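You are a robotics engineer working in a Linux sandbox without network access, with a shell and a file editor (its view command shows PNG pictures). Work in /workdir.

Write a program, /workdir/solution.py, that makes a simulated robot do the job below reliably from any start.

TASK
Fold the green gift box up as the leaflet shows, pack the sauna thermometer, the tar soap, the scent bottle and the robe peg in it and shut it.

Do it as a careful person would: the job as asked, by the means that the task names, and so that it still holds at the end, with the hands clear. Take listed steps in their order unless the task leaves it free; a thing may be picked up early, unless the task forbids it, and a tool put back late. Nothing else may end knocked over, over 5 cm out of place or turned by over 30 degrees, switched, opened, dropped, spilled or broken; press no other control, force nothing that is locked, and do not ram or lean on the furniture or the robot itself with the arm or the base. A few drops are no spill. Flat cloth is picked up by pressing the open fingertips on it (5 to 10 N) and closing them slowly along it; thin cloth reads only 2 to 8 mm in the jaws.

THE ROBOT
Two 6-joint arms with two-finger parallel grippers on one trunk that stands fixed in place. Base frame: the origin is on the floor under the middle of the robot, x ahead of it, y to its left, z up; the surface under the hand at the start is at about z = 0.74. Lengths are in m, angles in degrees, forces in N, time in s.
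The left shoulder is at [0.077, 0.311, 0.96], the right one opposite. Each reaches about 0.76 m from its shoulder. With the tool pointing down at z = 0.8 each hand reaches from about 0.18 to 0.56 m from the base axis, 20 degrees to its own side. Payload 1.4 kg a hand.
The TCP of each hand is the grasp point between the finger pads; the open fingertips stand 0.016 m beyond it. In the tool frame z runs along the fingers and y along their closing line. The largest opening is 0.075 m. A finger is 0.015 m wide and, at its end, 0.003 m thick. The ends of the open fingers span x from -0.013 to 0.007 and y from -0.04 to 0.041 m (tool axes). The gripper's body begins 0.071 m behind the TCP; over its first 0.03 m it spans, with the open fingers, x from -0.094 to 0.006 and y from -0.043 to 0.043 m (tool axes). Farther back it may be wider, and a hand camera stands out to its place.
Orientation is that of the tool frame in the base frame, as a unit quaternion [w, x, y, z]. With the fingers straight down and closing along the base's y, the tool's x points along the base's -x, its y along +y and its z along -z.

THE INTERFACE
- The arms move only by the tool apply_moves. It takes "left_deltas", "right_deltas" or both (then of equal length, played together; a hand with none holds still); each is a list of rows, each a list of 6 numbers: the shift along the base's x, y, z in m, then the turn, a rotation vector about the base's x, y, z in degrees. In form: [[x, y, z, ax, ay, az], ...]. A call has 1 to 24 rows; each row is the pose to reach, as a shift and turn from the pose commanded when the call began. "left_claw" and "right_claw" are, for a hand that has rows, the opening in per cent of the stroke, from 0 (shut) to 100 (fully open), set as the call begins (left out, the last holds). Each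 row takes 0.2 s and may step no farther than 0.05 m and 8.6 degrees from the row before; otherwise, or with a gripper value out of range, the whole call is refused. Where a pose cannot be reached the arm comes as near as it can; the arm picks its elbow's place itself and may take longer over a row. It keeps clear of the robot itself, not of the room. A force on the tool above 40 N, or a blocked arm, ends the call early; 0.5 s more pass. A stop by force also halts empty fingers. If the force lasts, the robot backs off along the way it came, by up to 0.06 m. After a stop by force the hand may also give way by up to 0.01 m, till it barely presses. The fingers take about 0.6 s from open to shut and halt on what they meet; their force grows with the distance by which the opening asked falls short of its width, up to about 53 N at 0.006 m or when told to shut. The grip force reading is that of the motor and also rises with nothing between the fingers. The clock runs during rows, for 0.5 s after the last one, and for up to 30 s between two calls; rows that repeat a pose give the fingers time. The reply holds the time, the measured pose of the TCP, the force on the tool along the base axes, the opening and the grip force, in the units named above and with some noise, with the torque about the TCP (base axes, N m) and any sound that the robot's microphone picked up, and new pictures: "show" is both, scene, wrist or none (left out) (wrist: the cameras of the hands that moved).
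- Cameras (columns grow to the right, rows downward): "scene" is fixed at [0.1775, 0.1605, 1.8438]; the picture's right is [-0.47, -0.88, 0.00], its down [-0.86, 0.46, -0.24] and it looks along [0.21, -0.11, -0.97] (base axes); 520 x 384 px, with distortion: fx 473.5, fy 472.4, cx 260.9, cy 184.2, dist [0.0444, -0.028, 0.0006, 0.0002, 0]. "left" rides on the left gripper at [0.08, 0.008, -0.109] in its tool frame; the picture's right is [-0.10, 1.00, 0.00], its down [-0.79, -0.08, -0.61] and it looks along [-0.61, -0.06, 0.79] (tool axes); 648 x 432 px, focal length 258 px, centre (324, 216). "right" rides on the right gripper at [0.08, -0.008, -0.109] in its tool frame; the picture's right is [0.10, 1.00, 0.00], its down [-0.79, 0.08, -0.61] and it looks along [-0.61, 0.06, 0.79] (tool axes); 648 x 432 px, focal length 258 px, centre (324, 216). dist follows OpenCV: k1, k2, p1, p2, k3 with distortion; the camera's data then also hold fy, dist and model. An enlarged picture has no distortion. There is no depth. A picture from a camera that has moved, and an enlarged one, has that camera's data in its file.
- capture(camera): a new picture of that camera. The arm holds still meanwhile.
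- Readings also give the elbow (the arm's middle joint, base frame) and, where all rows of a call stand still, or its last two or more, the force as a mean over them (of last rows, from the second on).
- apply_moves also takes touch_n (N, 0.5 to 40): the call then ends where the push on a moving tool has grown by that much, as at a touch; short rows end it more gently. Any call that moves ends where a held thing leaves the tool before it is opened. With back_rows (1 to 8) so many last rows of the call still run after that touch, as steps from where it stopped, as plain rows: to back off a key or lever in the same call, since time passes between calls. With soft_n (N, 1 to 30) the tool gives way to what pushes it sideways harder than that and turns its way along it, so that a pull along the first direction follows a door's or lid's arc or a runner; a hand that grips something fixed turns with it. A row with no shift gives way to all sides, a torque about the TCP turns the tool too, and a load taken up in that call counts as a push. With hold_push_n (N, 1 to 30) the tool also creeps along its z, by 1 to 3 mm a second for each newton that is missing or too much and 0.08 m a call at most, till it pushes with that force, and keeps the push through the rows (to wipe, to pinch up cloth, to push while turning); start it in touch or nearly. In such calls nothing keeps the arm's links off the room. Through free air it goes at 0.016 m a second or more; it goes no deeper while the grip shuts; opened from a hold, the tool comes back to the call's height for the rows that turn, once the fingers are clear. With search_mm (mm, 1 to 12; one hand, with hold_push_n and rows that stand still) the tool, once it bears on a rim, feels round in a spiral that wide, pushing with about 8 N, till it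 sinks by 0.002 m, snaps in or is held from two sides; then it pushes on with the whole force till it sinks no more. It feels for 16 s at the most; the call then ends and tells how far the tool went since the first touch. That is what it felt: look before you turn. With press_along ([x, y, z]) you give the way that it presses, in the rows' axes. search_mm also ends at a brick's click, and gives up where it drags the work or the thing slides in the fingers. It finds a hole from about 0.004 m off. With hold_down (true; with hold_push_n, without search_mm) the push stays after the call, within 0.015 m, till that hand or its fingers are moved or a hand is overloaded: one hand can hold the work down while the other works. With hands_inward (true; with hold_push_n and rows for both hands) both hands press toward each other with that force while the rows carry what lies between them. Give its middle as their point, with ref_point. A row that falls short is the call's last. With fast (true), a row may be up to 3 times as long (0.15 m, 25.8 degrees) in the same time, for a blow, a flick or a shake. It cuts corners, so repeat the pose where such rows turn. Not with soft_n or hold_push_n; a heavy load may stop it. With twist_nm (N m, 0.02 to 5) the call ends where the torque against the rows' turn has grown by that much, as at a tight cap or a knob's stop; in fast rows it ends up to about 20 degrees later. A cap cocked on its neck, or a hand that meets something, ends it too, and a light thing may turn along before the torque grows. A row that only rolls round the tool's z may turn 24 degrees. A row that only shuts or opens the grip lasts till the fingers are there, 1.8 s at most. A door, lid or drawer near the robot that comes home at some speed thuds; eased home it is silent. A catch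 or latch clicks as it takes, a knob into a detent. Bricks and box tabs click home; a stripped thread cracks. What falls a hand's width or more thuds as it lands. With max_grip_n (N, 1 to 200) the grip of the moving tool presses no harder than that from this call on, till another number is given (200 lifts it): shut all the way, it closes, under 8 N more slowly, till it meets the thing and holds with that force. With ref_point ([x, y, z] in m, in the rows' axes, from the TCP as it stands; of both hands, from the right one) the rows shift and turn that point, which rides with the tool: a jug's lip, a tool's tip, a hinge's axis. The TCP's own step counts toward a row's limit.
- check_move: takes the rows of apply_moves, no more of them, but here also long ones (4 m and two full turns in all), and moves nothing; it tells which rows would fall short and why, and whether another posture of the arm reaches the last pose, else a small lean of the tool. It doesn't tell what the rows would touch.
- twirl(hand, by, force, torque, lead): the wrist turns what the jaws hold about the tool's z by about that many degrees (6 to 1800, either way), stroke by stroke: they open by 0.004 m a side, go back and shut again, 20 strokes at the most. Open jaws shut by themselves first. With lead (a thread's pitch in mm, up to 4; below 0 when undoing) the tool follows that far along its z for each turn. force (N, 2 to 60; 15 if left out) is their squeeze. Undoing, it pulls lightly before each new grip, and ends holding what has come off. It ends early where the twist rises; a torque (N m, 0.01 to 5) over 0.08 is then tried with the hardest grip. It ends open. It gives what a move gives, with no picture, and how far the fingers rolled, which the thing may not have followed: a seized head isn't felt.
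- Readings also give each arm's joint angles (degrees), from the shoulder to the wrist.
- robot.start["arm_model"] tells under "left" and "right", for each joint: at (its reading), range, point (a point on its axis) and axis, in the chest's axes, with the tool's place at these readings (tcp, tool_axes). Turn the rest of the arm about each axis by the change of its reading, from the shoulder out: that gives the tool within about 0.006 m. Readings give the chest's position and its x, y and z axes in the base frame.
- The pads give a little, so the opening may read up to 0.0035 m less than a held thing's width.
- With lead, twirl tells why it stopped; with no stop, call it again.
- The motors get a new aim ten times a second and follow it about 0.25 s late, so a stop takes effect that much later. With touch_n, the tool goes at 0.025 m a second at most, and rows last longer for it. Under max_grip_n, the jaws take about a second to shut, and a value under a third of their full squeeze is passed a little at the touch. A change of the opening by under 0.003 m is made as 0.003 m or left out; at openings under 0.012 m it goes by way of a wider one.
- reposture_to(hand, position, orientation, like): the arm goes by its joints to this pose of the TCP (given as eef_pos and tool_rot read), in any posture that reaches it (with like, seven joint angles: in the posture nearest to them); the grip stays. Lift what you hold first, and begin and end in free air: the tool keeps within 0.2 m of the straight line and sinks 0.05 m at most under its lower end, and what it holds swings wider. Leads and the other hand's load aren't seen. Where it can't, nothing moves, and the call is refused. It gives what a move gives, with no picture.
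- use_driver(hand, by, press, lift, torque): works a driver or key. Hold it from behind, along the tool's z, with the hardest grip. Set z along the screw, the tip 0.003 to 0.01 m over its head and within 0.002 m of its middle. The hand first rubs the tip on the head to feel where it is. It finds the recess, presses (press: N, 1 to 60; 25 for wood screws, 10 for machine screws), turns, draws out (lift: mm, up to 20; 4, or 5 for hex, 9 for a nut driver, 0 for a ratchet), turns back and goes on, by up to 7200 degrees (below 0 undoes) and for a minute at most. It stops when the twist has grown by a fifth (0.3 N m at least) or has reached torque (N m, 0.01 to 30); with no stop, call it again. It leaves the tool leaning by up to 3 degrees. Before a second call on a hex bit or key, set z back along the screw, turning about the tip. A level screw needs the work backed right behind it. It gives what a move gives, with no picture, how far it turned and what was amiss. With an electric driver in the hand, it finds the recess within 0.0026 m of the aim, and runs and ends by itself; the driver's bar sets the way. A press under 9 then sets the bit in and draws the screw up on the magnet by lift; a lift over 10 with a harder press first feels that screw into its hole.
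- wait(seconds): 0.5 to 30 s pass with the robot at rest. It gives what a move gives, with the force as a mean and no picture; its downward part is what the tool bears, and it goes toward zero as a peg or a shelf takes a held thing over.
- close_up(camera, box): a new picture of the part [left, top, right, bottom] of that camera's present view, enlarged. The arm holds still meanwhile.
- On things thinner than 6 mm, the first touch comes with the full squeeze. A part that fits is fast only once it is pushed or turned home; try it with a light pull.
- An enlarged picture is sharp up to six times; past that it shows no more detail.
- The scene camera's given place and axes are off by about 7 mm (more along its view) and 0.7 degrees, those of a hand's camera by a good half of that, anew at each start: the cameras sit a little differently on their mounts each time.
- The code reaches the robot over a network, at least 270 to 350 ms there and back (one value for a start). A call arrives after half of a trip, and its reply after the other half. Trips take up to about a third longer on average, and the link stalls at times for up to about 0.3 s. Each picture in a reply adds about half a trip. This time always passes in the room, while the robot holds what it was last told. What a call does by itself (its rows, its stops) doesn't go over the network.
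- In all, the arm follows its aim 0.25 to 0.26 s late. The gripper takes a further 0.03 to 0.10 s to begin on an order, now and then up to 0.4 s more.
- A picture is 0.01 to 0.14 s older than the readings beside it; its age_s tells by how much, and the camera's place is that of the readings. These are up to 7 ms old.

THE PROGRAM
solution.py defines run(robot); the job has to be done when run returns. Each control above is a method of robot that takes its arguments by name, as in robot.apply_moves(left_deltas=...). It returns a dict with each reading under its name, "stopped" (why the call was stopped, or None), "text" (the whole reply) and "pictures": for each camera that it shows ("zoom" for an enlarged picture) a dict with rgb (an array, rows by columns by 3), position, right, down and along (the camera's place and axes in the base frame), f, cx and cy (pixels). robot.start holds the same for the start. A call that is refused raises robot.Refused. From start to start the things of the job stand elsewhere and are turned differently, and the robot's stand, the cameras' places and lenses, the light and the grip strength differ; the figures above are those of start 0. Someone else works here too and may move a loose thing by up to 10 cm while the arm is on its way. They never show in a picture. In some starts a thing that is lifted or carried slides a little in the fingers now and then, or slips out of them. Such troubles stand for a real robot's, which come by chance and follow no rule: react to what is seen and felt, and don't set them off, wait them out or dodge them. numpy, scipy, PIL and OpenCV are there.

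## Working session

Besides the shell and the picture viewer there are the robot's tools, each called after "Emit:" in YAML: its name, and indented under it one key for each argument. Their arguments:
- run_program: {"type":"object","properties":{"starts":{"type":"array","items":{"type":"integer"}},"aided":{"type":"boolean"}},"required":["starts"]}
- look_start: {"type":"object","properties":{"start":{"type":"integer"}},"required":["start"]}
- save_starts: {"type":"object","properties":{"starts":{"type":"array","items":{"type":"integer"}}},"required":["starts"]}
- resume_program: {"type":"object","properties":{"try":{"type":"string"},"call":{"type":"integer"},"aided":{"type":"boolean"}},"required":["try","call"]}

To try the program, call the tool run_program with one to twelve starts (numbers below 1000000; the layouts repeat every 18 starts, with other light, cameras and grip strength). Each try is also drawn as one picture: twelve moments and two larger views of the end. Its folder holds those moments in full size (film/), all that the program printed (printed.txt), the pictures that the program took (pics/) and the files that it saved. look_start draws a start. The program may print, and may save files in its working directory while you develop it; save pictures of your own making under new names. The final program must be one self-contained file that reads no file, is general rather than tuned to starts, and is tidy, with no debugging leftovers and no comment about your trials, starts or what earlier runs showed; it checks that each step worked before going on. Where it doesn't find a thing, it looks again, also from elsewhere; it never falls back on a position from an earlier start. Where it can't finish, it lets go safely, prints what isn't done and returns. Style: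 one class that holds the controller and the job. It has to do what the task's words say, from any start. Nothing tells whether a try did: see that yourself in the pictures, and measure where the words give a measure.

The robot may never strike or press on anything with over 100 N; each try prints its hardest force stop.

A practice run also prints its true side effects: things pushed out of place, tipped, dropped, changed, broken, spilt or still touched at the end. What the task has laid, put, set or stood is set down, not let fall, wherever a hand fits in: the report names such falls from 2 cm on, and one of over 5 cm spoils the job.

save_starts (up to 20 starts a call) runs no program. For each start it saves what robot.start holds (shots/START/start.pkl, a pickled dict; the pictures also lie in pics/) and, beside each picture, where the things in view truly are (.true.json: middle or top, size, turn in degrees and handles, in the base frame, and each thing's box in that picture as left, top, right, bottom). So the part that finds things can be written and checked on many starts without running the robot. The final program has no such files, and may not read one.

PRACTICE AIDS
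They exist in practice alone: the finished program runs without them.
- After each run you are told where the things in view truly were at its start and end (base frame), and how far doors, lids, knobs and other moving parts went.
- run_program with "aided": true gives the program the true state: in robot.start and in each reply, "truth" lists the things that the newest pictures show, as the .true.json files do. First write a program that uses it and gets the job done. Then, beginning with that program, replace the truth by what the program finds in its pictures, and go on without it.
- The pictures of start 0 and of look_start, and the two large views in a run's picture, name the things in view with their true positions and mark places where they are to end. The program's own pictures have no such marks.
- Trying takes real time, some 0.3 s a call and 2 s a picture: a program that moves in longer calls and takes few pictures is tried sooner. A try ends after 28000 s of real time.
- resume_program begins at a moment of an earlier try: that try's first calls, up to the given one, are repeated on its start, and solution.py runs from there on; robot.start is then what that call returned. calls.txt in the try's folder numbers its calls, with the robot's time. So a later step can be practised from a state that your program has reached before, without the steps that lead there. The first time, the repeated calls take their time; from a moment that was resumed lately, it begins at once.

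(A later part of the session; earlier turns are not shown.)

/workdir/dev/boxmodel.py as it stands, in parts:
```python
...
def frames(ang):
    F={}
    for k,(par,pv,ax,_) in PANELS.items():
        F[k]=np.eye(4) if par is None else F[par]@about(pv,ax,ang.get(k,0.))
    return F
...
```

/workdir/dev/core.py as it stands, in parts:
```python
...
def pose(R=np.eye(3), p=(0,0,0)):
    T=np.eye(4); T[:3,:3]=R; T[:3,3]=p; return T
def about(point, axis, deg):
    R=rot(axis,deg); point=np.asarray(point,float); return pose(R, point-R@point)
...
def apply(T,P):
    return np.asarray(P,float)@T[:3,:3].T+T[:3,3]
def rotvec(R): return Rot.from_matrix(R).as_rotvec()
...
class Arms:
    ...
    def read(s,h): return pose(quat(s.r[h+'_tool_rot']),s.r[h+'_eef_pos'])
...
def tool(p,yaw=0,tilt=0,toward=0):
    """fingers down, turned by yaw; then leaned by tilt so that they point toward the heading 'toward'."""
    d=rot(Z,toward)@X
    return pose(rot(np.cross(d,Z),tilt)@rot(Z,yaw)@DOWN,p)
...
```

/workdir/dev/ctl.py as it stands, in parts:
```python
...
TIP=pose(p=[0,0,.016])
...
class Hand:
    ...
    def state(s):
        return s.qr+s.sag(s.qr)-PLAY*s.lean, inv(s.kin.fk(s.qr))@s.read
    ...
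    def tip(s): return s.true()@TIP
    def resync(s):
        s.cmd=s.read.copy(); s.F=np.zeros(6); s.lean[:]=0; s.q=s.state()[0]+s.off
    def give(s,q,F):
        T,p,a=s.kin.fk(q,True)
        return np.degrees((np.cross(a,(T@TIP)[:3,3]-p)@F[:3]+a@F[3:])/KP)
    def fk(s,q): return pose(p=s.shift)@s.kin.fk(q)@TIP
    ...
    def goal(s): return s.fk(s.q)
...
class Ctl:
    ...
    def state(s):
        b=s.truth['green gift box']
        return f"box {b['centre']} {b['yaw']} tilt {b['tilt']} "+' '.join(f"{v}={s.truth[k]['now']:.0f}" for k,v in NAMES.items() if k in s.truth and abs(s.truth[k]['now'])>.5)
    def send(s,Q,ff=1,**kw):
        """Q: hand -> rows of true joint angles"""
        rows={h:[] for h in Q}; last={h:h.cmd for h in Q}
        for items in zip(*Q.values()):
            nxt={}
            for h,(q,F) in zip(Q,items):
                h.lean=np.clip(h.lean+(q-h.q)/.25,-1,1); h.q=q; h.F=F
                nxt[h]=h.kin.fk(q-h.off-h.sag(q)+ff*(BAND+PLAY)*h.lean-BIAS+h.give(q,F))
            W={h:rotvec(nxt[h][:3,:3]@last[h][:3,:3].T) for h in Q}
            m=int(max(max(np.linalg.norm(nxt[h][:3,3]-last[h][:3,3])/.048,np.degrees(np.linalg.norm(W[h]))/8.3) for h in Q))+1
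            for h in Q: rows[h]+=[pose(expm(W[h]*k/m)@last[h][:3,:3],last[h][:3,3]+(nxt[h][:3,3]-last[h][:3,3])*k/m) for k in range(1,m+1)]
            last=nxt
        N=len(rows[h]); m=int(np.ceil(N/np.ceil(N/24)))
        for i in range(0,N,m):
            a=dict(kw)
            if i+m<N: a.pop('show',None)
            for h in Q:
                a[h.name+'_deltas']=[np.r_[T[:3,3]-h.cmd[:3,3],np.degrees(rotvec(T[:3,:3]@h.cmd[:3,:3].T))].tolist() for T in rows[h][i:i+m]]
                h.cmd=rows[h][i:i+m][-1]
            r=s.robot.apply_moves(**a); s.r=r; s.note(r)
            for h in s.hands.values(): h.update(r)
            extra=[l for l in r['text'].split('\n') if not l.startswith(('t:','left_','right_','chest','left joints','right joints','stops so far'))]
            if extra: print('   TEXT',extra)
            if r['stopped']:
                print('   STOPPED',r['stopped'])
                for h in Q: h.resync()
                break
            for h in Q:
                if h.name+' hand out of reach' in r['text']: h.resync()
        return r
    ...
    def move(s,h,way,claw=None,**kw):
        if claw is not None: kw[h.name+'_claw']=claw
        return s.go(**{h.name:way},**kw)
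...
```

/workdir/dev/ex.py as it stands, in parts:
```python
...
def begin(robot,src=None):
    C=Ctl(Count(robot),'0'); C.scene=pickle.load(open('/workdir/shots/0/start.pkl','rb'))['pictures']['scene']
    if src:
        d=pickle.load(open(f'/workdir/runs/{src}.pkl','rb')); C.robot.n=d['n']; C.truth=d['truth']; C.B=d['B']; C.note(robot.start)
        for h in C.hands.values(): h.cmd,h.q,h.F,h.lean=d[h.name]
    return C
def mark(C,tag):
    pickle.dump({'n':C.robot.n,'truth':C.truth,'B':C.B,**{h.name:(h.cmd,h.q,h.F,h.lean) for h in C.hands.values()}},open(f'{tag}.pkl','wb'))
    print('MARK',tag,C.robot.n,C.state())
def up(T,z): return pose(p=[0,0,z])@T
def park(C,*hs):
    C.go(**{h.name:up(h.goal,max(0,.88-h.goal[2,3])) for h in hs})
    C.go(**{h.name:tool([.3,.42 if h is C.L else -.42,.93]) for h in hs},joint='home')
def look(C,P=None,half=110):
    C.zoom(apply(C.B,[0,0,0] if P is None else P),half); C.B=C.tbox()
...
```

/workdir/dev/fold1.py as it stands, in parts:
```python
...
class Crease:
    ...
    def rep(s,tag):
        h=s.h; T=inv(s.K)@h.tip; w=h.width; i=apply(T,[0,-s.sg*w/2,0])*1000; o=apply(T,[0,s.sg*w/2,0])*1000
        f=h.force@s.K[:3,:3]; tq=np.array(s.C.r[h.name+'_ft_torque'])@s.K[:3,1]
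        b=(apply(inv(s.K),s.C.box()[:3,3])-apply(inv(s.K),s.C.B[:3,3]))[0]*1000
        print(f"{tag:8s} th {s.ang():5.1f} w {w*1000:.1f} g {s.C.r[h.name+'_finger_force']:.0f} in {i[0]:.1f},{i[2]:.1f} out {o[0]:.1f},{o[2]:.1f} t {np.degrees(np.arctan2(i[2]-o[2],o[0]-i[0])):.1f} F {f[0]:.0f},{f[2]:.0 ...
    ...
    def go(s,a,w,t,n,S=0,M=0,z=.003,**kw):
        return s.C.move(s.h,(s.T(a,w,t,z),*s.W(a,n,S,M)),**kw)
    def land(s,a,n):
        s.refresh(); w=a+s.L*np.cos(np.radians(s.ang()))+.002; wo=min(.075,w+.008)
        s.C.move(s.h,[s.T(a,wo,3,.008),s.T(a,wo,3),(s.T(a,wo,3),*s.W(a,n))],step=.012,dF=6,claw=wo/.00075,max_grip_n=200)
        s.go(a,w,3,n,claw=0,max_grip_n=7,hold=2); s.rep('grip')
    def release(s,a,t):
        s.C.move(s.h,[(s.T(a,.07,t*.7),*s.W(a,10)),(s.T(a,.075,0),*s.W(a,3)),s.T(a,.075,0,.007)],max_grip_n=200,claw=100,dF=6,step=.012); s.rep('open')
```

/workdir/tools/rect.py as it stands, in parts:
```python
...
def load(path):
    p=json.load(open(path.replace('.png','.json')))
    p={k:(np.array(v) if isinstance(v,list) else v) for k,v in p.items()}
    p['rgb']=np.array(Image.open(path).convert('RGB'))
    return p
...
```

View /workdir/runs/002_start0/pics/001_zoom.png

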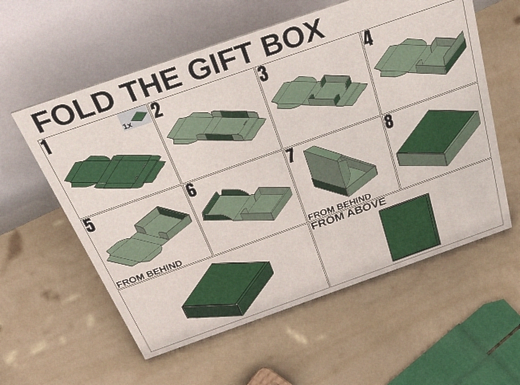

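```bash
cd /workdir; cat >> dev/ex.py <<'EOF'
def btool(C,p,yaw=0,tilt=0,toward=0):
    """tool pose given in the canonical frame (box yaw 180); p in box mm"""
    a=np.degrees(np.arctan2(-C.B[1,0],-C.B[0,0]))
    return tool(apply(C.B,np.array(p)/1000),yaw+a,tilt,toward+a)
def angs(C): return {v:C.truth[k]['now'] for k,v in NAMES.items() if k in C.truth}
def bvec(C,v): return C.B[:3,:3]@np.array(v,float)
def hold(C,h,T,n=22,claw=100):
    C.move(h,up(T,.07),claw=claw,joint='home',max_grip_n=200)
    C.move(h,[up(T,.005),T,(T,[0,0,-n])],step=.02,dF=6)
def unhold(C,h):
    T=h.goal; C.move(h,[T,up(T,.08)],step=.025,dF=8)
def ear(C,h,key,f=3,r=.038,hg=.032,end=175,yaw=None):
    par,pv,ax,_=PANELS[key]; sx=1 if key[-1]=='R' else -1; sy=np.sign(pv[1])
    S=C.B@frames(angs(C))[par]
    if yaw is None: yaw=90 if sy<0 else -90
    def at(phi,e=.006):
        E=S@about(pv,ax,phi); p=apply(E,[sx*(.1015+hg),pv[1]+sy*r,-e])
        return btool(C,apply(inv(C.B),p)*1000,yaw),E[:3,2]
    T0=at(0,.02)[0]
    C.move(h,up(T0,.05),claw=0,joint='home')
    C.move(h,[T0,at(0)[0]],step=.015)
    for part in ((15,30,45,60,75,90),(105,120,135,150),(165,end)):
        C.move(h,[(at(p)[0],at(p)[1]*f) for p in part],step=.012)
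        print(key,part[-1],'err',((h.tip[:3,3]-h.goal[:3,3])@C.B[:3,:3]*1000).round(0),C.state())
    C.move(h,[at(140)[0],up(at(130)[0],.05)],step=.015)
    print(C.state())
EOF
cat > solution.py <<'EOF'
import sys; sys.path.insert(0,'/workdir/dev')
from ex import *
def run(robot):
    C=begin(robot,'030_start0/near'); L,R=C.L,C.R
    look(C)
    hold(C,R,btool(C,[30,60,3],90,20,90))
    ear(C,L,'fearL'); look(C)
    ear(C,L,'fearR'); look(C)
    unhold(C,R); park(C,L,R); look(C); mark(C,'fears')
EOF
```

```text
(no output)
```

Emit:
resume_program:
  try: "030_start0"
  call: 59
  aided: true

```text
start 0: the program crashed; ended at 135 s after 6 calls; force stops 1, the hardest at 40 N; side effects: wj box is still touched; wj box left front ear is still touched; picture: runs/031_start0/film.png
truly, at the start (base frame, m): green gift box middle [0.347, 0.009, 0.741], turned -166.0 degrees; sauna thermometer middle [0.52, 0.206, 0.752], turned 115.0 degrees; green gift box inside top [0.348, 0.008, 0.743], turned -166.0 degrees; tar soap middle [0.466, 0.365, 0.752], turned -55.0 degrees; scent bottle middle [0.255, -0.38, 0.752], turned -120.0 degrees; robe peg middle [0.385, -0.379, 0.755], turned 104.0 degrees; green gift box lid middle [0.396, -0.191, 0.741], turned to 0.0 degrees (shut 90.0, open 0.0); green gift box right lid wing middle [0.285, -0.222, 0.741], turned to 0.0 degrees (shut 90.0, open 0.0); green gift box back wall middle [0.372, -0.094, 0.741], turned to -0.0 degrees (shut 90.0, open 0.0); green gift box right back ear middle [0.25, -0.123, 0.741], turned to 0.0 degrees (shut 90.0, open 0.0); green gift box lid flap middle [0.419, -0.284, 0.741], turned to 0.0 degrees (shut 90.0, open 0.0); green gift box left lid wing middle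 [0.509, -0.167, 0.741], turned to 0.0 degrees (shut 90.0, open 0.0); green gift box left back ear middle [0.494, -0.063, 0.741], turned to 0.0 degrees (shut 90.0, open 0.0); green gift box right side middle [0.225, -0.021, 0.741], turned to 0.0 degrees (shut 90.0, open 0.0); green gift box left side middle [0.469, 0.039, 0.741], turned to 0.0 degrees (shut 90.0, open 0.0); green gift box front wall middle [0.322, 0.112, 0.741], turned to -0.0 degrees (shut 90.0, open 0.0)
truly, at the end (base frame, m): green gift box middle [0.374, 0.02, 0.741], turned -175.0 degrees; sauna thermometer middle [0.52, 0.206, 0.752], turned 115.0 degrees; green gift box inside top [0.374, 0.019, 0.743], turned -175.0 degrees; tar soap middle [0.466, 0.365, 0.752], turned -55.0 degrees; scent bottle middle [0.255, -0.38, 0.752], turned -120.0 degrees; robe peg middle [0.385, -0.379, 0.755], turned 104.0 degrees; green gift box left front ear middle [0.446, 0.096, 0.77], turned to 109.1 degrees (shut 90.0, open 0.0); green gift box back wall middle [0.384, -0.085, 0.741], turned to 0.2 degrees (shut 90.0, open 0.0); green gift box left side middle [0.479, 0.03, 0.765], turned to 80.1 degrees (shut 90.0, open 0.0); green gift box right back ear middle [0.275, -0.095, 0.764], turned to -0.3 degrees (shut 90.0, open 0.0); green gift box front wall middle [0.364, 0.126, 0.742], turned to 0.1 degrees (shut 90.0, open 0.0); green gift box right side middle [0.265, 0.01, 0.764], turned to 69.9 degrees (shut 90.0, open 0.0); green gift box wall top middle [0.361, 0.153, 0.742], turned to 0.0 degrees (shut 90.0, open 0.0); green gift box inner wall middle [0.359, 0.18, 0.742], turned to 0.0 degrees (shut 90.0, open 0.0); green gift box left back ear middle [0.489, -0.074, 0.765], turned to 0.4 degrees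 (shut 90.0, open 0.0); green gift box lid middle [0.393, -0.185, 0.742], turned to -0.2 degrees (shut 90.0, open 0.0)
truly, parts that move: green gift box lid turns from 90 (shut) to 0 (open) degrees: 0 at the start, -0.2 to 0 on the way, -0.2 at the end; green gift box right lid wing turns from 90 (shut) to 0 (open) degrees: 0 at the start, 0 to 0.2 on the way, 0.2 at the end; green gift box back wall turns from 90 (shut) to 0 (open) degrees: -0 at the start, -0 to 0.2 on the way, 0.2 at the end; green gift box right back ear turns from 90 (shut) to 0 (open) degrees: 0 at the start, -2.8 to 0.2 on the way, -0.3 at the end; green gift box lid flap turns from 90 (shut) to 0 (open) degrees: 0 at the start, 0 to 0.1 on the way, 0.1 at the end; green gift box left lid wing turns from 90 (shut) to 0 (open) degrees: 0 at the start, 0 to 0.2 on the way, 0.2 at the end; green gift box left back ear turns from 90 (shut) to 0 (open) degrees: 0 at the start, -8 to 0.4 on the way, 0.4 at the end; green gift box right side turns from 90 (shut) to 0 (open) degrees: 0 at the start, 0 to 136.1 on the way, 69.9 at the end
fearL 90 err [-8.  8. -8.] box [0.374, 0.02, 0.741] -175.0 tilt 0 sideR=70 sideL=80 fearL=109
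Traceback (most recent call last):
  File "solution.py", line 7, in run
    ear(C,L,'fearL'); look(C)
    ~~~^^^^^^^^^^^^^
  File "/workdir/dev/ex.py", line 78, in ear
    C.move(h,[(at(p)[0],at(p)[1]*f) for p in part],step=.012)
    ~~~~~~^^^^^^^^^^^^^^^^^^^^^^^^^^^^^^^^^^^^^^^^^^^^^^^^^^^
  File "/workdir/dev/ctl.py", line 126, in move
    return s.go(**{h.name:way},**kw)
           ~~~~^^^^^^^^^^^^^^^^^^^^^
  File "/workdir/dev/ctl.py", line 119, in go
    if not ok: raise RuntimeError(f'unreachable {h.name} {q[h]} {T[:3,3]}')
               ^^^^^^^^^^^^^^^^^^^^^^^^^^^^^^^^^^^^^^^^^^^^^^^^^^^^^^^^^^^^
RuntimeError: unreachable left [ 21.5446  40.3485  93.429   46.2262  90.0045 116.991 ] [0.4386 0.1024 0.7822]
```

```bash
cd /workdir; python3 - <<'EOF'
import re
s=open('dev/ex.py').read()
s=s.replace("def ear(C,h,key,f=3,","def ear(C,h,key,f=1,").replace("yaw=90 if sy<0 else -90","yaw=55 if sy<0 else -55")
s=s.replace("print(key,part[-1],'err',((h.tip[:3,3]-h.goal[:3,3])@C.B[:3,:3]*1000).round(0),C.state())","print(key,part[-1],'err',((h.tip[:3,3]-h.goal[:3,3])@C.B[:3,:3]*1000).round(0),angs(C)[key],angs(C)[par])")
open('dev/ex.py','w').write(s)
s=open('dev/fold1.py').read()
s=s.replace("LEN={","LEN={'front':.1015,'back':.2409,'lid':.1927,")
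open('dev/fold1.py','w').write(s)
EOF
cat > solution.py <<'EOF'
import sys; sys.path.insert(0,'/workdir/dev')
from ex import *
def run(robot):
    C=begin(robot,'030_start0/near'); L,R=C.L,C.R
    look(C)
    hold(C,R,btool(C,[30,60,3],90,20,90),n=12)
    ear(C,L,'fearL')
    ear(C,L,'fearR')
    unhold(C,R); park(C,L,R); look(C); mark(C,'fears')
    hold(C,L,btool(C,[0,-45,3],-90,20,-90),n=12)
    ear(C,R,'bearL')
    ear(C,R,'bearR')
    unhold(C,L); park(C,L,R); look(C); mark(C,'ears')
    K=Crease(C,L,'top',.022,1); a=.016; n=27
    C.move(L,K.T(a,.075,3,.07),claw=100,joint='home'); look(C)
    K.land(a,n); K.go(a,L.width,1,n,1,.2,max_grip_n=17); K.go(a,L.width-.002,-30,n,0,.4,turn=4); K.rep('tilt'); K.release(a,-30)
    park(C,L); look(C); mark(C,'lift')
EOF
```

```text
(no output)
```

Emit:
resume_program:
  try: "030_start0"
  call: 59
  aided: true

```text
start 0: the program ran to its end; ended at 209 s after 47 calls; force stops 2, the hardest at 45 N; side effects: none; picture: runs/032_start0/film.png
truly, at the start (base frame, m): green gift box middle [0.347, 0.009, 0.741], turned -166.0 degrees; sauna thermometer middle [0.52, 0.206, 0.752], turned 115.0 degrees; green gift box inside top [0.348, 0.008, 0.743], turned -166.0 degrees; tar soap middle [0.466, 0.365, 0.752], turned -55.0 degrees; scent bottle middle [0.255, -0.38, 0.752], turned -120.0 degrees; robe peg middle [0.385, -0.379, 0.755], turned 104.0 degrees; green gift box lid middle [0.396, -0.191, 0.741], turned to 0.0 degrees (shut 90.0, open 0.0); green gift box right lid wing middle [0.285, -0.222, 0.741], turned to 0.0 degrees (shut 90.0, open 0.0); green gift box back wall middle [0.372, -0.094, 0.741], turned to -0.0 degrees (shut 90.0, open 0.0); green gift box right back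 ear middle [0.25, -0.123, 0.741], turned to 0.0 degrees (shut 90.0, open 0.0); green gift box lid flap middle [0.419, -0.284, 0.741], turned to 0.0 degrees (shut 90.0, open 0.0); green gift box left lid wing middle [0.509, -0.167, 0.741], turned to 0.0 degrees (shut 90.0, open 0.0); green gift box left back ear middle [0.494, -0.063, 0.741], turned to 0.0 degrees (shut 90.0, open 0.0); green gift box right side middle [0.225, -0.021, 0.741], turned to 0.0 degrees (shut 90.0, open 0.0); green gift box left side middle [0.469, 0.039, 0.741], turned to 0.0 degrees (shut 90.0, open 0.0); green gift box front wall middle [0.322, 0.112, 0.741], turned to -0.0 degrees (shut 90.0, open 0.0)
truly, at the end (base frame, m): green gift box middle [0.424, 0.015, 0.742], turned -179.0 degrees; sauna thermometer middle [0.534, 0.219, 0.752], turned 120.0 degrees; green gift box inside top [0.424, 0.013, 0.743], turned -179.0 degrees; tar soap middle [0.466, 0.365, 0.752], turned -55.0 degrees; scent bottle middle [0.253, -0.381, 0.752], turned -119.0 degrees; robe peg middle [0.384, -0.392, 0.755], turned 107.0 degrees; green gift box lid flap middle [0.431, -0.287, 0.742], turned to 0.1 degrees (shut 90.0, open 0.0); green gift box right lid wing middle [0.313, -0.197, 0.742], turned to 0.2 degrees (shut 90.0, open 0.0); green gift box lid middle [0.428, -0.191, 0.741], turned to 0.1 degrees (shut 90.0, open 0.0); green gift box inner wall middle [0.42, 0.174, 0.746], turned to 2.1 degrees (shut 90.0, open 0.0); green gift box right front ear middle [0.31, 0.12, 0.763], turned to -0.7 degrees (shut 90.0, open 0.0); green gift box wall top middle [0.421, 0.148, 0.742], turned to 7.5 degrees (shut 90.0, open 0.0); green gift box right back ear middle [0.322, -0.092, 0.767], turned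 to 16.5 degrees (shut 90.0, open 0.0); green gift box front wall middle [0.421, 0.121, 0.742], turned to -0.0 degrees (shut 90.0, open 0.0); green gift box left lid wing middle [0.544, -0.192, 0.742], turned to 0.2 degrees (shut 90.0, open 0.0); green gift box back wall middle [0.426, -0.091, 0.742], turned to -0.1 degrees (shut 90.0, open 0.0)
truly, parts that move: green gift box lid turns from 90 (shut) to 0 (open) degrees: 0 at the start, -0.2 to 0.1 on the way, 0.1 at the end; green gift box right lid wing turns from 90 (shut) to 0 (open) degrees: 0 at the start, 0 to 0.2 on the way, 0.2 at the end; green gift box back wall turns from 90 (shut) to 0 (open) degrees: -0 at the start, -3.9 to 0.2 on the way, -0.1 at the end; green gift box right back ear turns from 90 (shut) to 0 (open) degrees: 0 at the start, -0.3 to 37.1 on the way, 16.5 at the end; green gift box lid flap turns from 90 (shut) to 0 (open) degrees: 0 at the start, 0 to 0.1 on the way, 0.1 at the end; green gift box left lid wing turns from 90 (shut) to 0 (open) degrees: 0 at the start, 0 to 0.2 on the way, 0.2 at the end; green gift box left back ear turns from 90 (shut) to 0 (open) degrees: 0 at the start, -1.2 to 0.4 on the way, -1.2 at the end; green gift box right side turns from 90 (shut) to 0 (open) degrees: 0 at the start, 0 to 97.8 on the way, 66.1 at the end
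each, approached as far as the arm can: row 1 (row 1: the arm would meet the other arm; short by 0.015 m and 1.0 degrees)']
fearR 175 err [-0. -0.  0.] -0.3 69.9
   TEXT ['left hand out of reach, approached as far as the arm can: row 1 (row 1: the arm would meet the other arm; short by 0.017 m and 1.0 degrees)']
box [0.374, 0.02, 0.741] -175.0 tilt 0 sideR=70 sideL=82 fearL=134
   TEXT ['right hand out of reach, approached as far as the arm can: row 1 (row 1: the arm would meet the other arm; short by 0.021 m and 3.0 degrees)']
   TEXT ['right hand out of reach, approached as far as the arm can: row 1 (row 1: the arm would meet the other arm; short by 0.03 m and 1.0 degrees)']
MARK fears 78 box [0.382, -0.001, 0.742] -176.0 tilt 0 sideR=70 sideL=74 fearL=79
   TEXT ['stopped in row 5 (left hand): the force on the tool passed its limit at 45 N (the readings are from after the stop); the commanded pose is now the measured one']
   STOPPED stopped in row 5 (left hand): the force on the tool passed its limit at 45 N (the readings are from after the stop); the commanded pose is now the measured one
bearL 90 err [ 25.  13. -29.] -1.2 23.9
bearL 150 err [ 27.  19. -31.] -1.2 23.9
bearL 175 err [ 37.  23. -28.] -1.2 23.6
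box [0.372, -0.047, 0.741] -179.0 tilt 0 sideR=69 sideL=24 fearL=76 bearL=-1
   TEXT ["right hand out of reach, approached as far as the arm can: row 4 (row 4: the arm would meet the robot's body; short by 0.003 m and 0.0 degrees)", 'stopped in row 5 (right hand): the force on the tool passed its limit at 40 N (the readings are from after the stop); the commanded pose is now the measured one']
   STOPPED stopped in row 5 (right hand): the force on the tool passed its limit at 40 N (the readings are from after the stop); the commanded pose is now the measured one
bearR 90 err [29. 27. -7.] 37.1 97.8
bearR 150 err [ 6.  5. -1.] 17.9 72.6
bearR 175 err [ 7.  6. -4.] 16.5 62.4
box [0.424, 0.014, 0.742] -179.0 tilt 0 top=1 sideR=66 sideL=29 fearR=-1 fearL=78 bearR=16 bearL=-1
MARK ears 96 box [0.424, 0.014, 0.742] -179.0 tilt 0 top=1 sideR=66 sideL=29 fearR=-1 fearL=78 bearR=16 bearL=-1
grip     th   1.0 w 72.5 g 4 in -10.5,-0.7 out 61.9,-1.9 t 0.9 F 0,28 M 0.61 box 1
tilt     th  26.8 w 58.9 g 6 in -10.0,0.5 out 40.7,30.5 t -30.6 F 1,24 M 0.56 box 1
open     th   7.5 w 74.9 g 0 in -10.6,6.6 out 64.3,7.4 t -0.6 F 0,-2 M -0.03 box 1
MARK lift 106 box [0.424, 0.015, 0.742] -179.0 tilt 0 top=8 inner=2 sideR=66 sideL=29 fearR=-1 fearL=78 bearR=16 bearL=-1
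```

```bash
cd /workdir; head -20 runs/032_start0/printed.txt | cut -c1-250; python3 -c "
import pickle,numpy as np
s=pickle.load(open('shots/0/start.pkl','rb')); print(s['arm_model']['left'])"
```

```text
fearL 90 err [ -8.  -1. -10.] 93.0 84.4
   TEXT ['left hand out of reach, approached as far as the arm can: row 3 (row 3: the arm would meet the other arm; short by 0.01 m and 0.0 degrees)']
fearL 150 err [-1. -0.  0.] 133.5 82.2
   TEXT ['left hand out of reach, approached as far as the arm can: row 1 (row 1: the arm would meet the other arm; short by 0.012 m and 1.0 degrees)']
fearL 175 err [-1. -0. -0.] 133.6 82.1
   TEXT ['left hand out of reach, approached as far as the arm can: row 1 (row 1: the arm would meet the other arm; short by 0.021 m and 3.0 degrees)']
box [0.374, 0.02, 0.741] -175.0 tilt 0 sideR=70 sideL=82 fearL=134
   TEXT ['left hand out of reach, approached as far as the arm can: row 1 (row 1: the arm would meet the other arm; short by 0.027 m and 1.0 degrees)']
   TEXT ['left hand out of reach, approached as far as the arm can: row 1 (row 1: the arm would meet the other arm; short by 0.015 m and 1.0 degrees)']
   TEXT ['left hand out of reach, approached as far as the arm can: row 1 (row 1: the arm would meet the other arm; short by 0.013 m and 1.0 degrees)']
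fearR 90 err [-0. -0.  0.] -0.3 69.9
   TEXT ['left hand out of reach, approached as far as the arm can: row 1 (row 1: the arm would meet the other arm; short by 0.014 m and 1.0 degrees)']
fearR 150 err [-0. -0.  0.] -0.3 69.9
   TEXT ['left hand out of reach, approached as far as the arm can: row 1 (row 1: the arm would meet the other arm; short by 0.015 m and 1.0 degrees)']
fearR 175 err [-0. -0.  0.] -0.3 69.9
   TEXT ['left hand out of reach, approached as far as the arm can: row 1 (row 1: the arm would meet the other arm; short by 0.017 m and 1.0 degrees)']
box [0.374, 0.02, 0.741] -175.0 tilt 0 sideR=70 sideL=82 fearL=134
   TEXT ['right hand out of reach, approached as far as the arm can: row 1 (row 1: the arm would meet the other arm; short by 0.021 m and 3.0 degrees)']
   TEXT ['right hand out of reach, approached as far as the arm can: row 1 (row 1: the arm would meet the other arm; short by 0.03 m and 1.0 degrees)']
MARK fears 78 box [0.382, -0.001, 0.742] -176.0 tilt 0 sideR=70 sideL=74 fearL=79
{'at': [-32.41, 24.53, 0.0, 80.79, 74.16, 90.39, -32.18], 'range': [[-148.0, 173.0], [-88.0, 118.0], [0.0, 0.0], [2.0, 175.0], [-88.0, 88.0], [2.0, 178.0], [-118.0, 118.0]], 'point': [[0.06, 0.3, -0.0409], [0.0769, 0.3107, 0.0], [0.0769, 0.3107, 0.0], [0.1694, 0.3694, 0.2402], [0.3823, 0.5046, 0.2333], [0.4162, 0.5261, 0.1597], [0.383, 0.5053, 0.124]], 'axis': [[0.0, 0.0, -1.0], [-0.536, 0.8442, 0.0], [0.0, 0.0, 0.0], [-0.536, 0.8442, 0.0], [-0.536, 0.8442, 0.0], [0.8442, 0.536, 0.0091], [-0.0041, -0.0106, 0.9999]], 'slides': [False, False, False, False, False, False, False], 'tcp': [0.3395, 0.5066, -0.0071], 'tool_axes': [[-1.0, -0.004, -0.0041], [-0.0041, 0.9999, 0.0106], [0.0041, 0.0106, -0.9999]]}
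```

View /workdir/runs/032_start0/film.png

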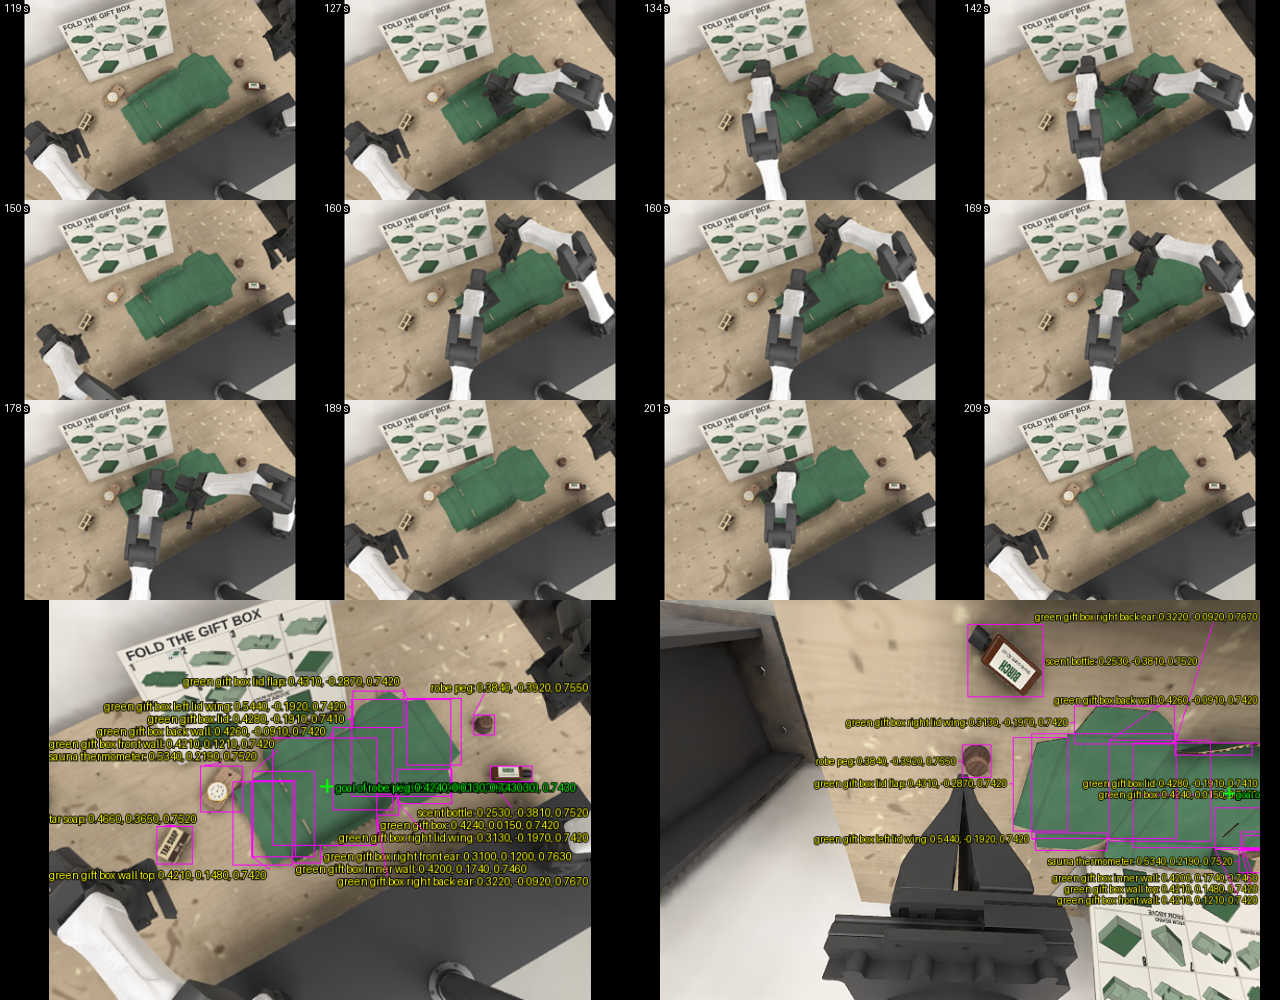

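```bash
cd /workdir; cat > solution.py <<'EOF'
import sys; sys.path.insert(0,'/workdir/dev')
from ex import *
import time,re
def run(robot):
    C=Ctl(robot,'0'); L,R=C.L,C.R; rng=np.random.default_rng(0)
    def row(h,T):
        T=T@inv(TIP); return np.r_[T[:3,3]-h.cmd[:3,3],np.degrees(rotvec(T[:3,:3]@h.cmd[:3,:3].T))].tolist()
    out=[]; t0=time.time()
    for i in range(700):
        while True:
            m=np.array([rng.uniform(.3,.45),rng.uniform(-.12,.12),.85])
            A=tool(m,rng.uniform(-90,80),rng.uniform(0,1)**2*40,rng.uniform(-180,0))
            d=np.array([rng.uniform(-.13,.13),0,rng.uniform(-.06,.06)])
            B=tool(m+d,rng.uniform(-80,90),rng.uniform(0,1)**2*40,rng.uniform(0,180))
            a=[pose(p=[0,y,0])@A for y in (.17,0)]; b=[pose(p=[0,-y,0])@B for y in (.17,0)]
            if all(L.kin.ik(T@inv(TIP))[1]<.001 for T in a) and all(R.kin.ik(T@inv(TIP))[1]<.001 for T in b): break
        r=robot.check_move(left_deltas=[row(L,T) for T in a],right_deltas=[row(R,T) for T in b])
        out.append((a,b,r['text']))
        if i<2: print(r)
        if time.time()-t0>420: break
    pickle.dump(out,open('coll.pkl','wb')); print(len(out),time.time()-t0)
EOF
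```

```text
(no output)
```

Emit:
run_program:
  starts: [0]
  aided: true

```text
start 0: the program ran to its end; ended at 245 s after 700 calls; force stops 0; side effects: none; picture: runs/033_start0/film.png
truly, at the start (base frame, m): green gift box middle [0.347, 0.009, 0.741], turned -166.0 degrees; sauna thermometer middle [0.52, 0.206, 0.752], turned 115.0 degrees; green gift box inside top [0.348, 0.008, 0.743], turned -166.0 degrees; tar soap middle [0.466, 0.365, 0.752], turned -55.0 degrees; scent bottle middle [0.255, -0.38, 0.752], turned -120.0 degrees; robe peg middle [0.385, -0.379, 0.755], turned 104.0 degrees; green gift box lid middle [0.396, -0.191, 0.741], turned to 0.0 degrees (shut 90.0, open 0.0); green gift box right lid wing middle [0.285, -0.222, 0.741], turned to 0.0 degrees (shut 90.0, open 0.0); green gift box back wall middle [0.372, -0.094, 0.741], turned to -0.0 degrees (shut 90.0, open 0.0); green gift box right back ear middle [0.25, -0.123, 0.741], turned to 0.0 degrees (shut 90.0, open 0.0); green gift box lid flap middle [0.419, -0.284, 0.741], turned to 0.0 degrees (shut 90.0, open 0.0); green gift box left lid wing middle [0.509, -0.167, 0.741], turned to 0.0 degrees (shut 90.0, open 0.0); green gift box left back ear middle [0.494, -0.063, 0.741], turned to 0.0 degrees (shut 90.0, open 0.0); green gift box right side middle [0.225, -0.021, 0.741], turned to 0.0 degrees (shut 90.0, open 0.0); green gift box left side middle [0.469, 0.039, 0.741], turned to 0.0 degrees (shut 90.0, open 0.0); green gift box front wall middle [0.322, 0.112, 0.741], turned to -0.0 degrees (shut 90.0, open 0.0)
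truly, at the end (base frame, m): green gift box middle [0.347, 0.009, 0.741], turned -166.0 degrees; sauna thermometer middle [0.52, 0.206, 0.752], turned 115.0 degrees; green gift box inside top [0.348, 0.008, 0.743], turned -166.0 degrees; tar soap middle [0.466, 0.365, 0.752], turned -55.0 degrees; scent bottle middle [0.255, -0.38, 0.752], turned -120.0 degrees; robe peg middle [0.385, -0.379, 0.755], turned 104.0 degrees; green gift box lid middle [0.396, -0.191, 0.741], turned to 0.0 degrees (shut 90.0, open 0.0); green gift box right lid wing middle [0.285, -0.222, 0.741], turned to 0.0 degrees (shut 90.0, open 0.0); green gift box back wall middle [0.372, -0.094, 0.741], turned to -0.0 degrees (shut 90.0, open 0.0); green gift box right back ear middle [0.25, -0.123, 0.741], turned to 0.0 degrees (shut 90.0, open 0.0); green gift box lid flap middle [0.419, -0.284, 0.741], turned to 0.0 degrees (shut 90.0, open 0.0); green gift box left lid wing middle [0.509, -0.167, 0.741], turned to 0.0 degrees (shut 90.0, open 0.0); green gift box left back ear middle [0.494, -0.063, 0.741], turned to 0.0 degrees (shut 90.0, open 0.0); green gift box right side middle [0.225, -0.021, 0.741], turned to 0.0 degrees (shut 90.0, open 0.0); green gift box left side middle [0.469, 0.039, 0.741], turned to 0.0 degrees (shut 90.0, open 0.0); green gift box front wall middle [0.322, 0.112, 0.741], turned to -0.0 degrees (shut 90.0, open 0.0)
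truly, parts that move: green gift box lid turns from 90 (shut) to 0 (open) degrees: 0 at the start, 0 to 0 on the way, 0 at the end; green gift box right lid wing turns from 90 (shut) to 0 (open) degrees: 0 at the start, 0 to 0 on the way, 0 at the end; green gift box back wall turns from 90 (shut) to 0 (open) degrees: -0 at the start, -0 to -0 on the way, -0 at the end; green gift box right back ear turns from 90 (shut) to 0 (open) degrees: 0 at the start, 0 to 0 on the way, 0 at the end; green gift box lid flap turns from 90 (shut) to 0 (open) degrees: 0 at the start, 0 to 0 on the way, 0 at the end; green gift box left lid wing turns from 90 (shut) to 0 (open) degrees: 0 at the start, 0 to 0 on the way, 0 at the end; green gift box left back ear turns from 90 (shut) to 0 (open) degrees: 0 at the start, 0 to 0 on the way, 0 at the end; green gift box right side turns from 90 (shut) to 0 (open) degrees: 0 at the start, 0 to 0 on the way, 0 at the end
, 'size': [0.07, 0.045, 0.024], 'yaw': -55.0, 'tilt': 0, 'foot_top_z': [0.74, 0.764]}, {'name': 'scent bottle', 'centre': [0.255, -0.38, 0.752], 'size': [0.087, 0.032, 0.024], 'yaw': -120.0, 'tilt': 0, 'foot_top_z': [0.74, 0.764]}, {'name': 'robe peg', 'centre': [0.385, -0.379, 0.755], 'size': [0.042, 0.042, 0.031], 'yaw': 104.0, 'tilt': 0, 'foot_top_z': [0.74, 0.771]}, {'name': 'green gift box lid', 'centre': [0.396, -0.191, 0.741], 'moves': 'turns', 'axis': [-0.97, -0.24, 0.0], 'pivot': [0.378, -0.117, 0.741], 'now': 0.0, 'shut_open': [90.0, 0.0]}, {'name': 'green gift box right lid wing', 'centre': [0.285, -0.222, 0.741], 'handles': [[0.274, -0.236, 0.741]], 'moves': 'turns', 'axis': [-0.24, 0.97, 0.0], 'pivot': [0.302, -0.214, 0.741], 'now': 0.0, 'shut_open': [90.0, 0.0]}, {'name': 'green gift box back wall', 'centre':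 [0.372, -0.094, 0.741], 'moves': 'turns', 'axis': [-0.97, -0.24, 0.0], 'pivot': [0.367, -0.07, 0.741], 'now': -0.0, 'shut_open': [90.0, 0.0]}, {'name': 'green gift box right back ear', 'centre': [0.25, -0.123, 0.741], 'handles': [[0.259, -0.142, 0.741]], 'moves': 'turns', 'axis': [-0.97, -0.24, 0.0], 'pivot': [0.243, -0.097, 0.741], 'now': 0.0, 'shut_open': [90.0, 0.0]}, {'name': 'green gift box lid flap', 'centre': [0.419, -0.284, 0.741], 'handles': [[0.422, -0.296, 0.741]], 'moves': 'turns', 'axis': [-0.97, -0.24, 0.0], 'pivot': [0.414, -0.265, 0.741], 'now': 0.0, 'shut_open': [90.0, 0.0]}, {'name': 'green gift box left lid wing', 'centre': [0.509, -0.167, 0.741], 'handles': [[0.525, -0.174, 0.741]], 'moves': 'turns', 'axis': [0.24, -0.97, 0.0], 'pivot': [0.491, -0.168, 0.741], 'now': 0.0, 'shut_open': [90.0, 0.0]}, {'name': 'green gift box left back ear', 'centre': [0.494, -0.063, 0.741], 'handles': [[0.49, -0.085, 0.741]], 'moves': 'turns', 'axis': [-0.97, -0.24, 0.0], 'pivot': [0.488, -0.037, 0.741], 'now': 0.0, 'shut_open': [90.0, 0.0]}, {'name': 'green gift box right side', 'centre': [0.225, -0.021, 0.741], 'moves': 'turns', 'axis': [-0.24, 0.97, 0.0], 'pivot': [0.249, -0.015, 0.741], 'now': 0.0, 'shut_open': [90.0, 0.0]}, {'name': 'green gift box left side', 'centre': [0.469, 0.039, 0.741], 'moves': 'turns', 'axis': [0.24, -0.97, 0.0], 'pivot': [0.446, 0.033, 0.741], 'now': 0.0, 'shut_open': [90.0, 0.0]}, {'name': 'green gift box front wall', 'centre': [0.322, 0.112, 0.741], 'moves': 'turns', 'axis': [0.97, 0.24, 0.0], 'pivot': [0.328, 0.088, 0.741], 'now': -0.0, 'shut_open': [90.0, 0.0]}], 'pictures': {}}
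700 132.90660858154297
```

```bash
cd /workdir; python3 - <<'EOF'
import pickle,re,collections
D=pickle.load(open('runs/033_start0/coll.pkl','rb'))
for d in D[:4]: print(d[2][:600]);print()
print(collections.Counter(re.sub(r'[-\d.]+','#',d[2])[:200] for d in D).most_common(5))
EOF
```

```text
left hand would fall short: row 2 (row 2: the arm would meet the other arm; short by 0.038 m and 0.0 degrees; another posture of the arm reaches the last pose)
right hand would fall short: row 2 (row 2: the arm would meet the other arm; short by 0.031 m and 0.0 degrees; another posture of the arm reaches the last pose)

every row is in reach

left hand would fall short: row 2 (row 2: the arm would meet the other arm; short by 0.08 m and 0.0 degrees; another posture of the arm reaches the last pose)
right hand would fall short: row 2 (row 2: the arm would meet the other arm; short by 0.074 m and 0.0 degrees; another posture of the arm reaches the last pose)

every row is in reach

[('left hand would fall short: row # (row #: the arm would meet the other arm; short by # m and # degrees; another posture of the arm reaches the last pose)\nright hand would fall short: row # (row #: the', 369), ('every row is in reach', 189), ('left hand would fall short: row # (row #: the arm would meet the other arm; short by # m and # degrees; no clear posture reaches the last pose from here; it does with the tool turned by [#, #, #] degr', 111), ('left hand would fall short: row # (row #: the arm would meet the other arm; short by # m and # degrees; another posture of the arm reaches the last pose)', 18), ('right hand would fall short: row # (row #: the arm would meet the other arm; short by # m and # degrees; another posture of the arm reaches the last pose)', 3)]
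```

```bash
cd /workdir; cat > dev/fitcoll.py <<'EOF'
from ctl import *
import re
st=pickle.load(open('/workdir/shots/0/start.pkl','rb'))
K={h:Kin(st['arm_model'][h],pose(p=[0,0,.96])) for h in ('left','right')}
D=pickle.load(open('/workdir/runs/033_start0/coll.pkl','rb'))
data=[]
for a,b,t in D:
    m=[re.search(h+r' hand would fall short: row 2 \(row 2: the arm would meet the other arm; short by ([\d.]+) m',t) for h in ('left','right')]
    if 'row 1' in t or 'body' in t: continue
    if 'every' in t: sh=[0,0]; hit=0
    elif m[0] or m[1]: sh=[float(x.group(1)) if x else 0 for x in m]; hit=1
    else: continue
    o=[]
    for h,T in (('left',pose(p=[0,sh[0],0])@a[1]),('right',pose(p=[0,-sh[1],0])@b[1])):
        q=K[h].ik(T@inv(TIP))[0]; _,p,ax=K[h].kin.fk(q,True) if 0 else K[h].fk(q,True)
        o.append((T,p))
    data.append((o,hit))
hit=np.array([d[1] for d in data])>0
T=np.array([[d[0][i][0] for i in (0,1)] for d in data]); J=np.array([[d[0][i][1] for i in (0,1)] for d in data])
print(len(data),hit.sum())
def gap(x,soft=0):
    S=x[:-4].reshape(-1,4)
    P=np.einsum('nhij,kj->nhki',T[...,:3,:3],S[:,:3])+T[:,:,None,:3,3]
    E=np.stack([J[:,:,4],J[:,:,3],J[:,:,3]*.75+J[:,:,2]*.25,J[:,:,3]*.5+J[:,:,2]*.5],2)
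    P=np.concatenate([P,E],2); r=np.r_[S[:,3],x[-4:]]
    d=(np.linalg.norm(P[:,0,:,None]-P[:,1,None],axis=-1)-r[:,None]-r[None]).reshape(len(T),-1)
    m=d.min(1)
    return m if not soft else m-soft*np.log(np.exp(-(d-m[:,None])/soft).sum(1))
S0=np.array([[0,0,-.01,.02],[-.02,.04,-.05,.03],[-.02,-.04,-.05,.03],[-.07,.04,-.1,.03],[-.07,-.04,-.1,.03],[-.01,.04,-.1,.03],[-.01,-.04,-.1,.03],[.08,0,-.13,.035],[-.044,0,-.15,.05],[.04,0,-.16,.03],[0,.04,-.01,.02],[0,-.04,-.01,.02]])
x0=np.r_[S0.ravel(),.04,.04,.04,.04]; x=x0
for soft in (.004,.002,0):
    def res(x):
        g=gap(x,soft); return np.r_[np.where(hit,g,np.minimum(g,0))/.003,(x-x0)/.03]
    x=least_squares(res,x,loss='soft_l1',max_nfev=25).x
g=gap(x); print((x[:-4].reshape(-1,4)*1000).round().astype(int).tolist(),(x[-4:]*1000).round()); print(np.percentile(g[hit]*1000,[1,10,50,90,99]),(g[~hit]<-.004).sum())
np.save('/workdir/dev/coll.npy',x)
EOF
cd dev; time python3 fitcoll.py
```

```text
685 496
[[10, 16, -40, 6], [-54, 53, -56, 13], [-42, -67, -61, 15], [-109, 40, -110, 16], [-101, -49, -114, 18], [-21, 59, -122, 14], [-35, -66, -132, 6], [107, -4, -137, 12], [-79, -30, -194, 16], [47, -19, -173, 14], [-9, 68, -14, 13], [18, -59, -32, 12]] [20.  7. -0. 35.]
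[-18.1412  -8.3775   0.7596  11.569   21.0459] 37
real	0m28.035s
user	0m29.276s
sys	0m4.544s
```

```bash
cd /workdir; python3 - <<'EOF'
s=open('dev/ctl.py').read()
s=s.replace("if h.name+' hand out of reach' in r['text']: h.resync()","if h.name+' hand out of reach' in r['text']: h.resync(); raise SystemExit('out of reach')")
open('dev/ctl.py','w').write(s)
EOF
cat >> dev/ex.py <<'EOF'
_cx=np.load('/workdir/dev/coll.npy')
def gap(C,ql,qr):
    S=_cx[:-4].reshape(-1,4); P=[]
    for h,q in ((C.L,ql),(C.R,qr)):
        T,J,_=h.kin.fk(q,True); P.append(np.r_[apply(T@TIP,S[:,:3]),[J[4],J[3],J[3]*.75+J[2]*.25,J[3]*.5+J[2]*.5]])
    r=np.r_[S[:,3],_cx[-4:]]
    return (np.linalg.norm(P[0][:,None]-P[1][None],axis=-1)-r[:,None]-r[None]).min()
def cq(h): return h.q+h.give(h.q,h.F)
def g_(C): return f'gap {gap(C,cq(C.L),cq(C.R))*1000:.0f}'
EOF
sed -i "s/angs(C)\[key\],angs(C)\[par\])/angs(C)[key],angs(C)[par],g_(C))/; s/yaw=55 if sy<0 else -55/yaw=50 if sy<0 else -50/" dev/ex.py
cat > solution.py <<'EOF'
import sys; sys.path.insert(0,'/workdir/dev')
from ex import *
def run(robot):
    C=begin(robot,'030_start0/near'); L,R=C.L,C.R
    look(C)
    hold(C,R,btool(C,[0,185,3],0),n=15)
    ear(C,L,'fearL',f=.7)
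    ear(C,L,'fearR',f=.7)
    unhold(C,R); park(C,L,R); look(C); mark(C,'fears')
    hold(C,L,btool(C,[0,-160,3],-90,20,-90),n=15)
    ear(C,R,'bearL',f=.7)
    ear(C,R,'bearR',f=.7)
    unhold(C,L); park(C,L,R); look(C); mark(C,'ears')
    K=Crease(C,L,'top',.022,1); a=.016; n=27
    C.move(L,K.T(a,.075,3,.07),claw=100,joint='home'); look(C)
    K.land(a,n); K.go(a,L.width,1,n,1,.2,max_grip_n=17); K.go(a,L.width-.002,-30,n,0,.4,turn=4); K.rep('tilt'); K.release(a,-30)
    park(C,L); look(C); mark(C,'lift')
EOF
```

```text
(no output)
```

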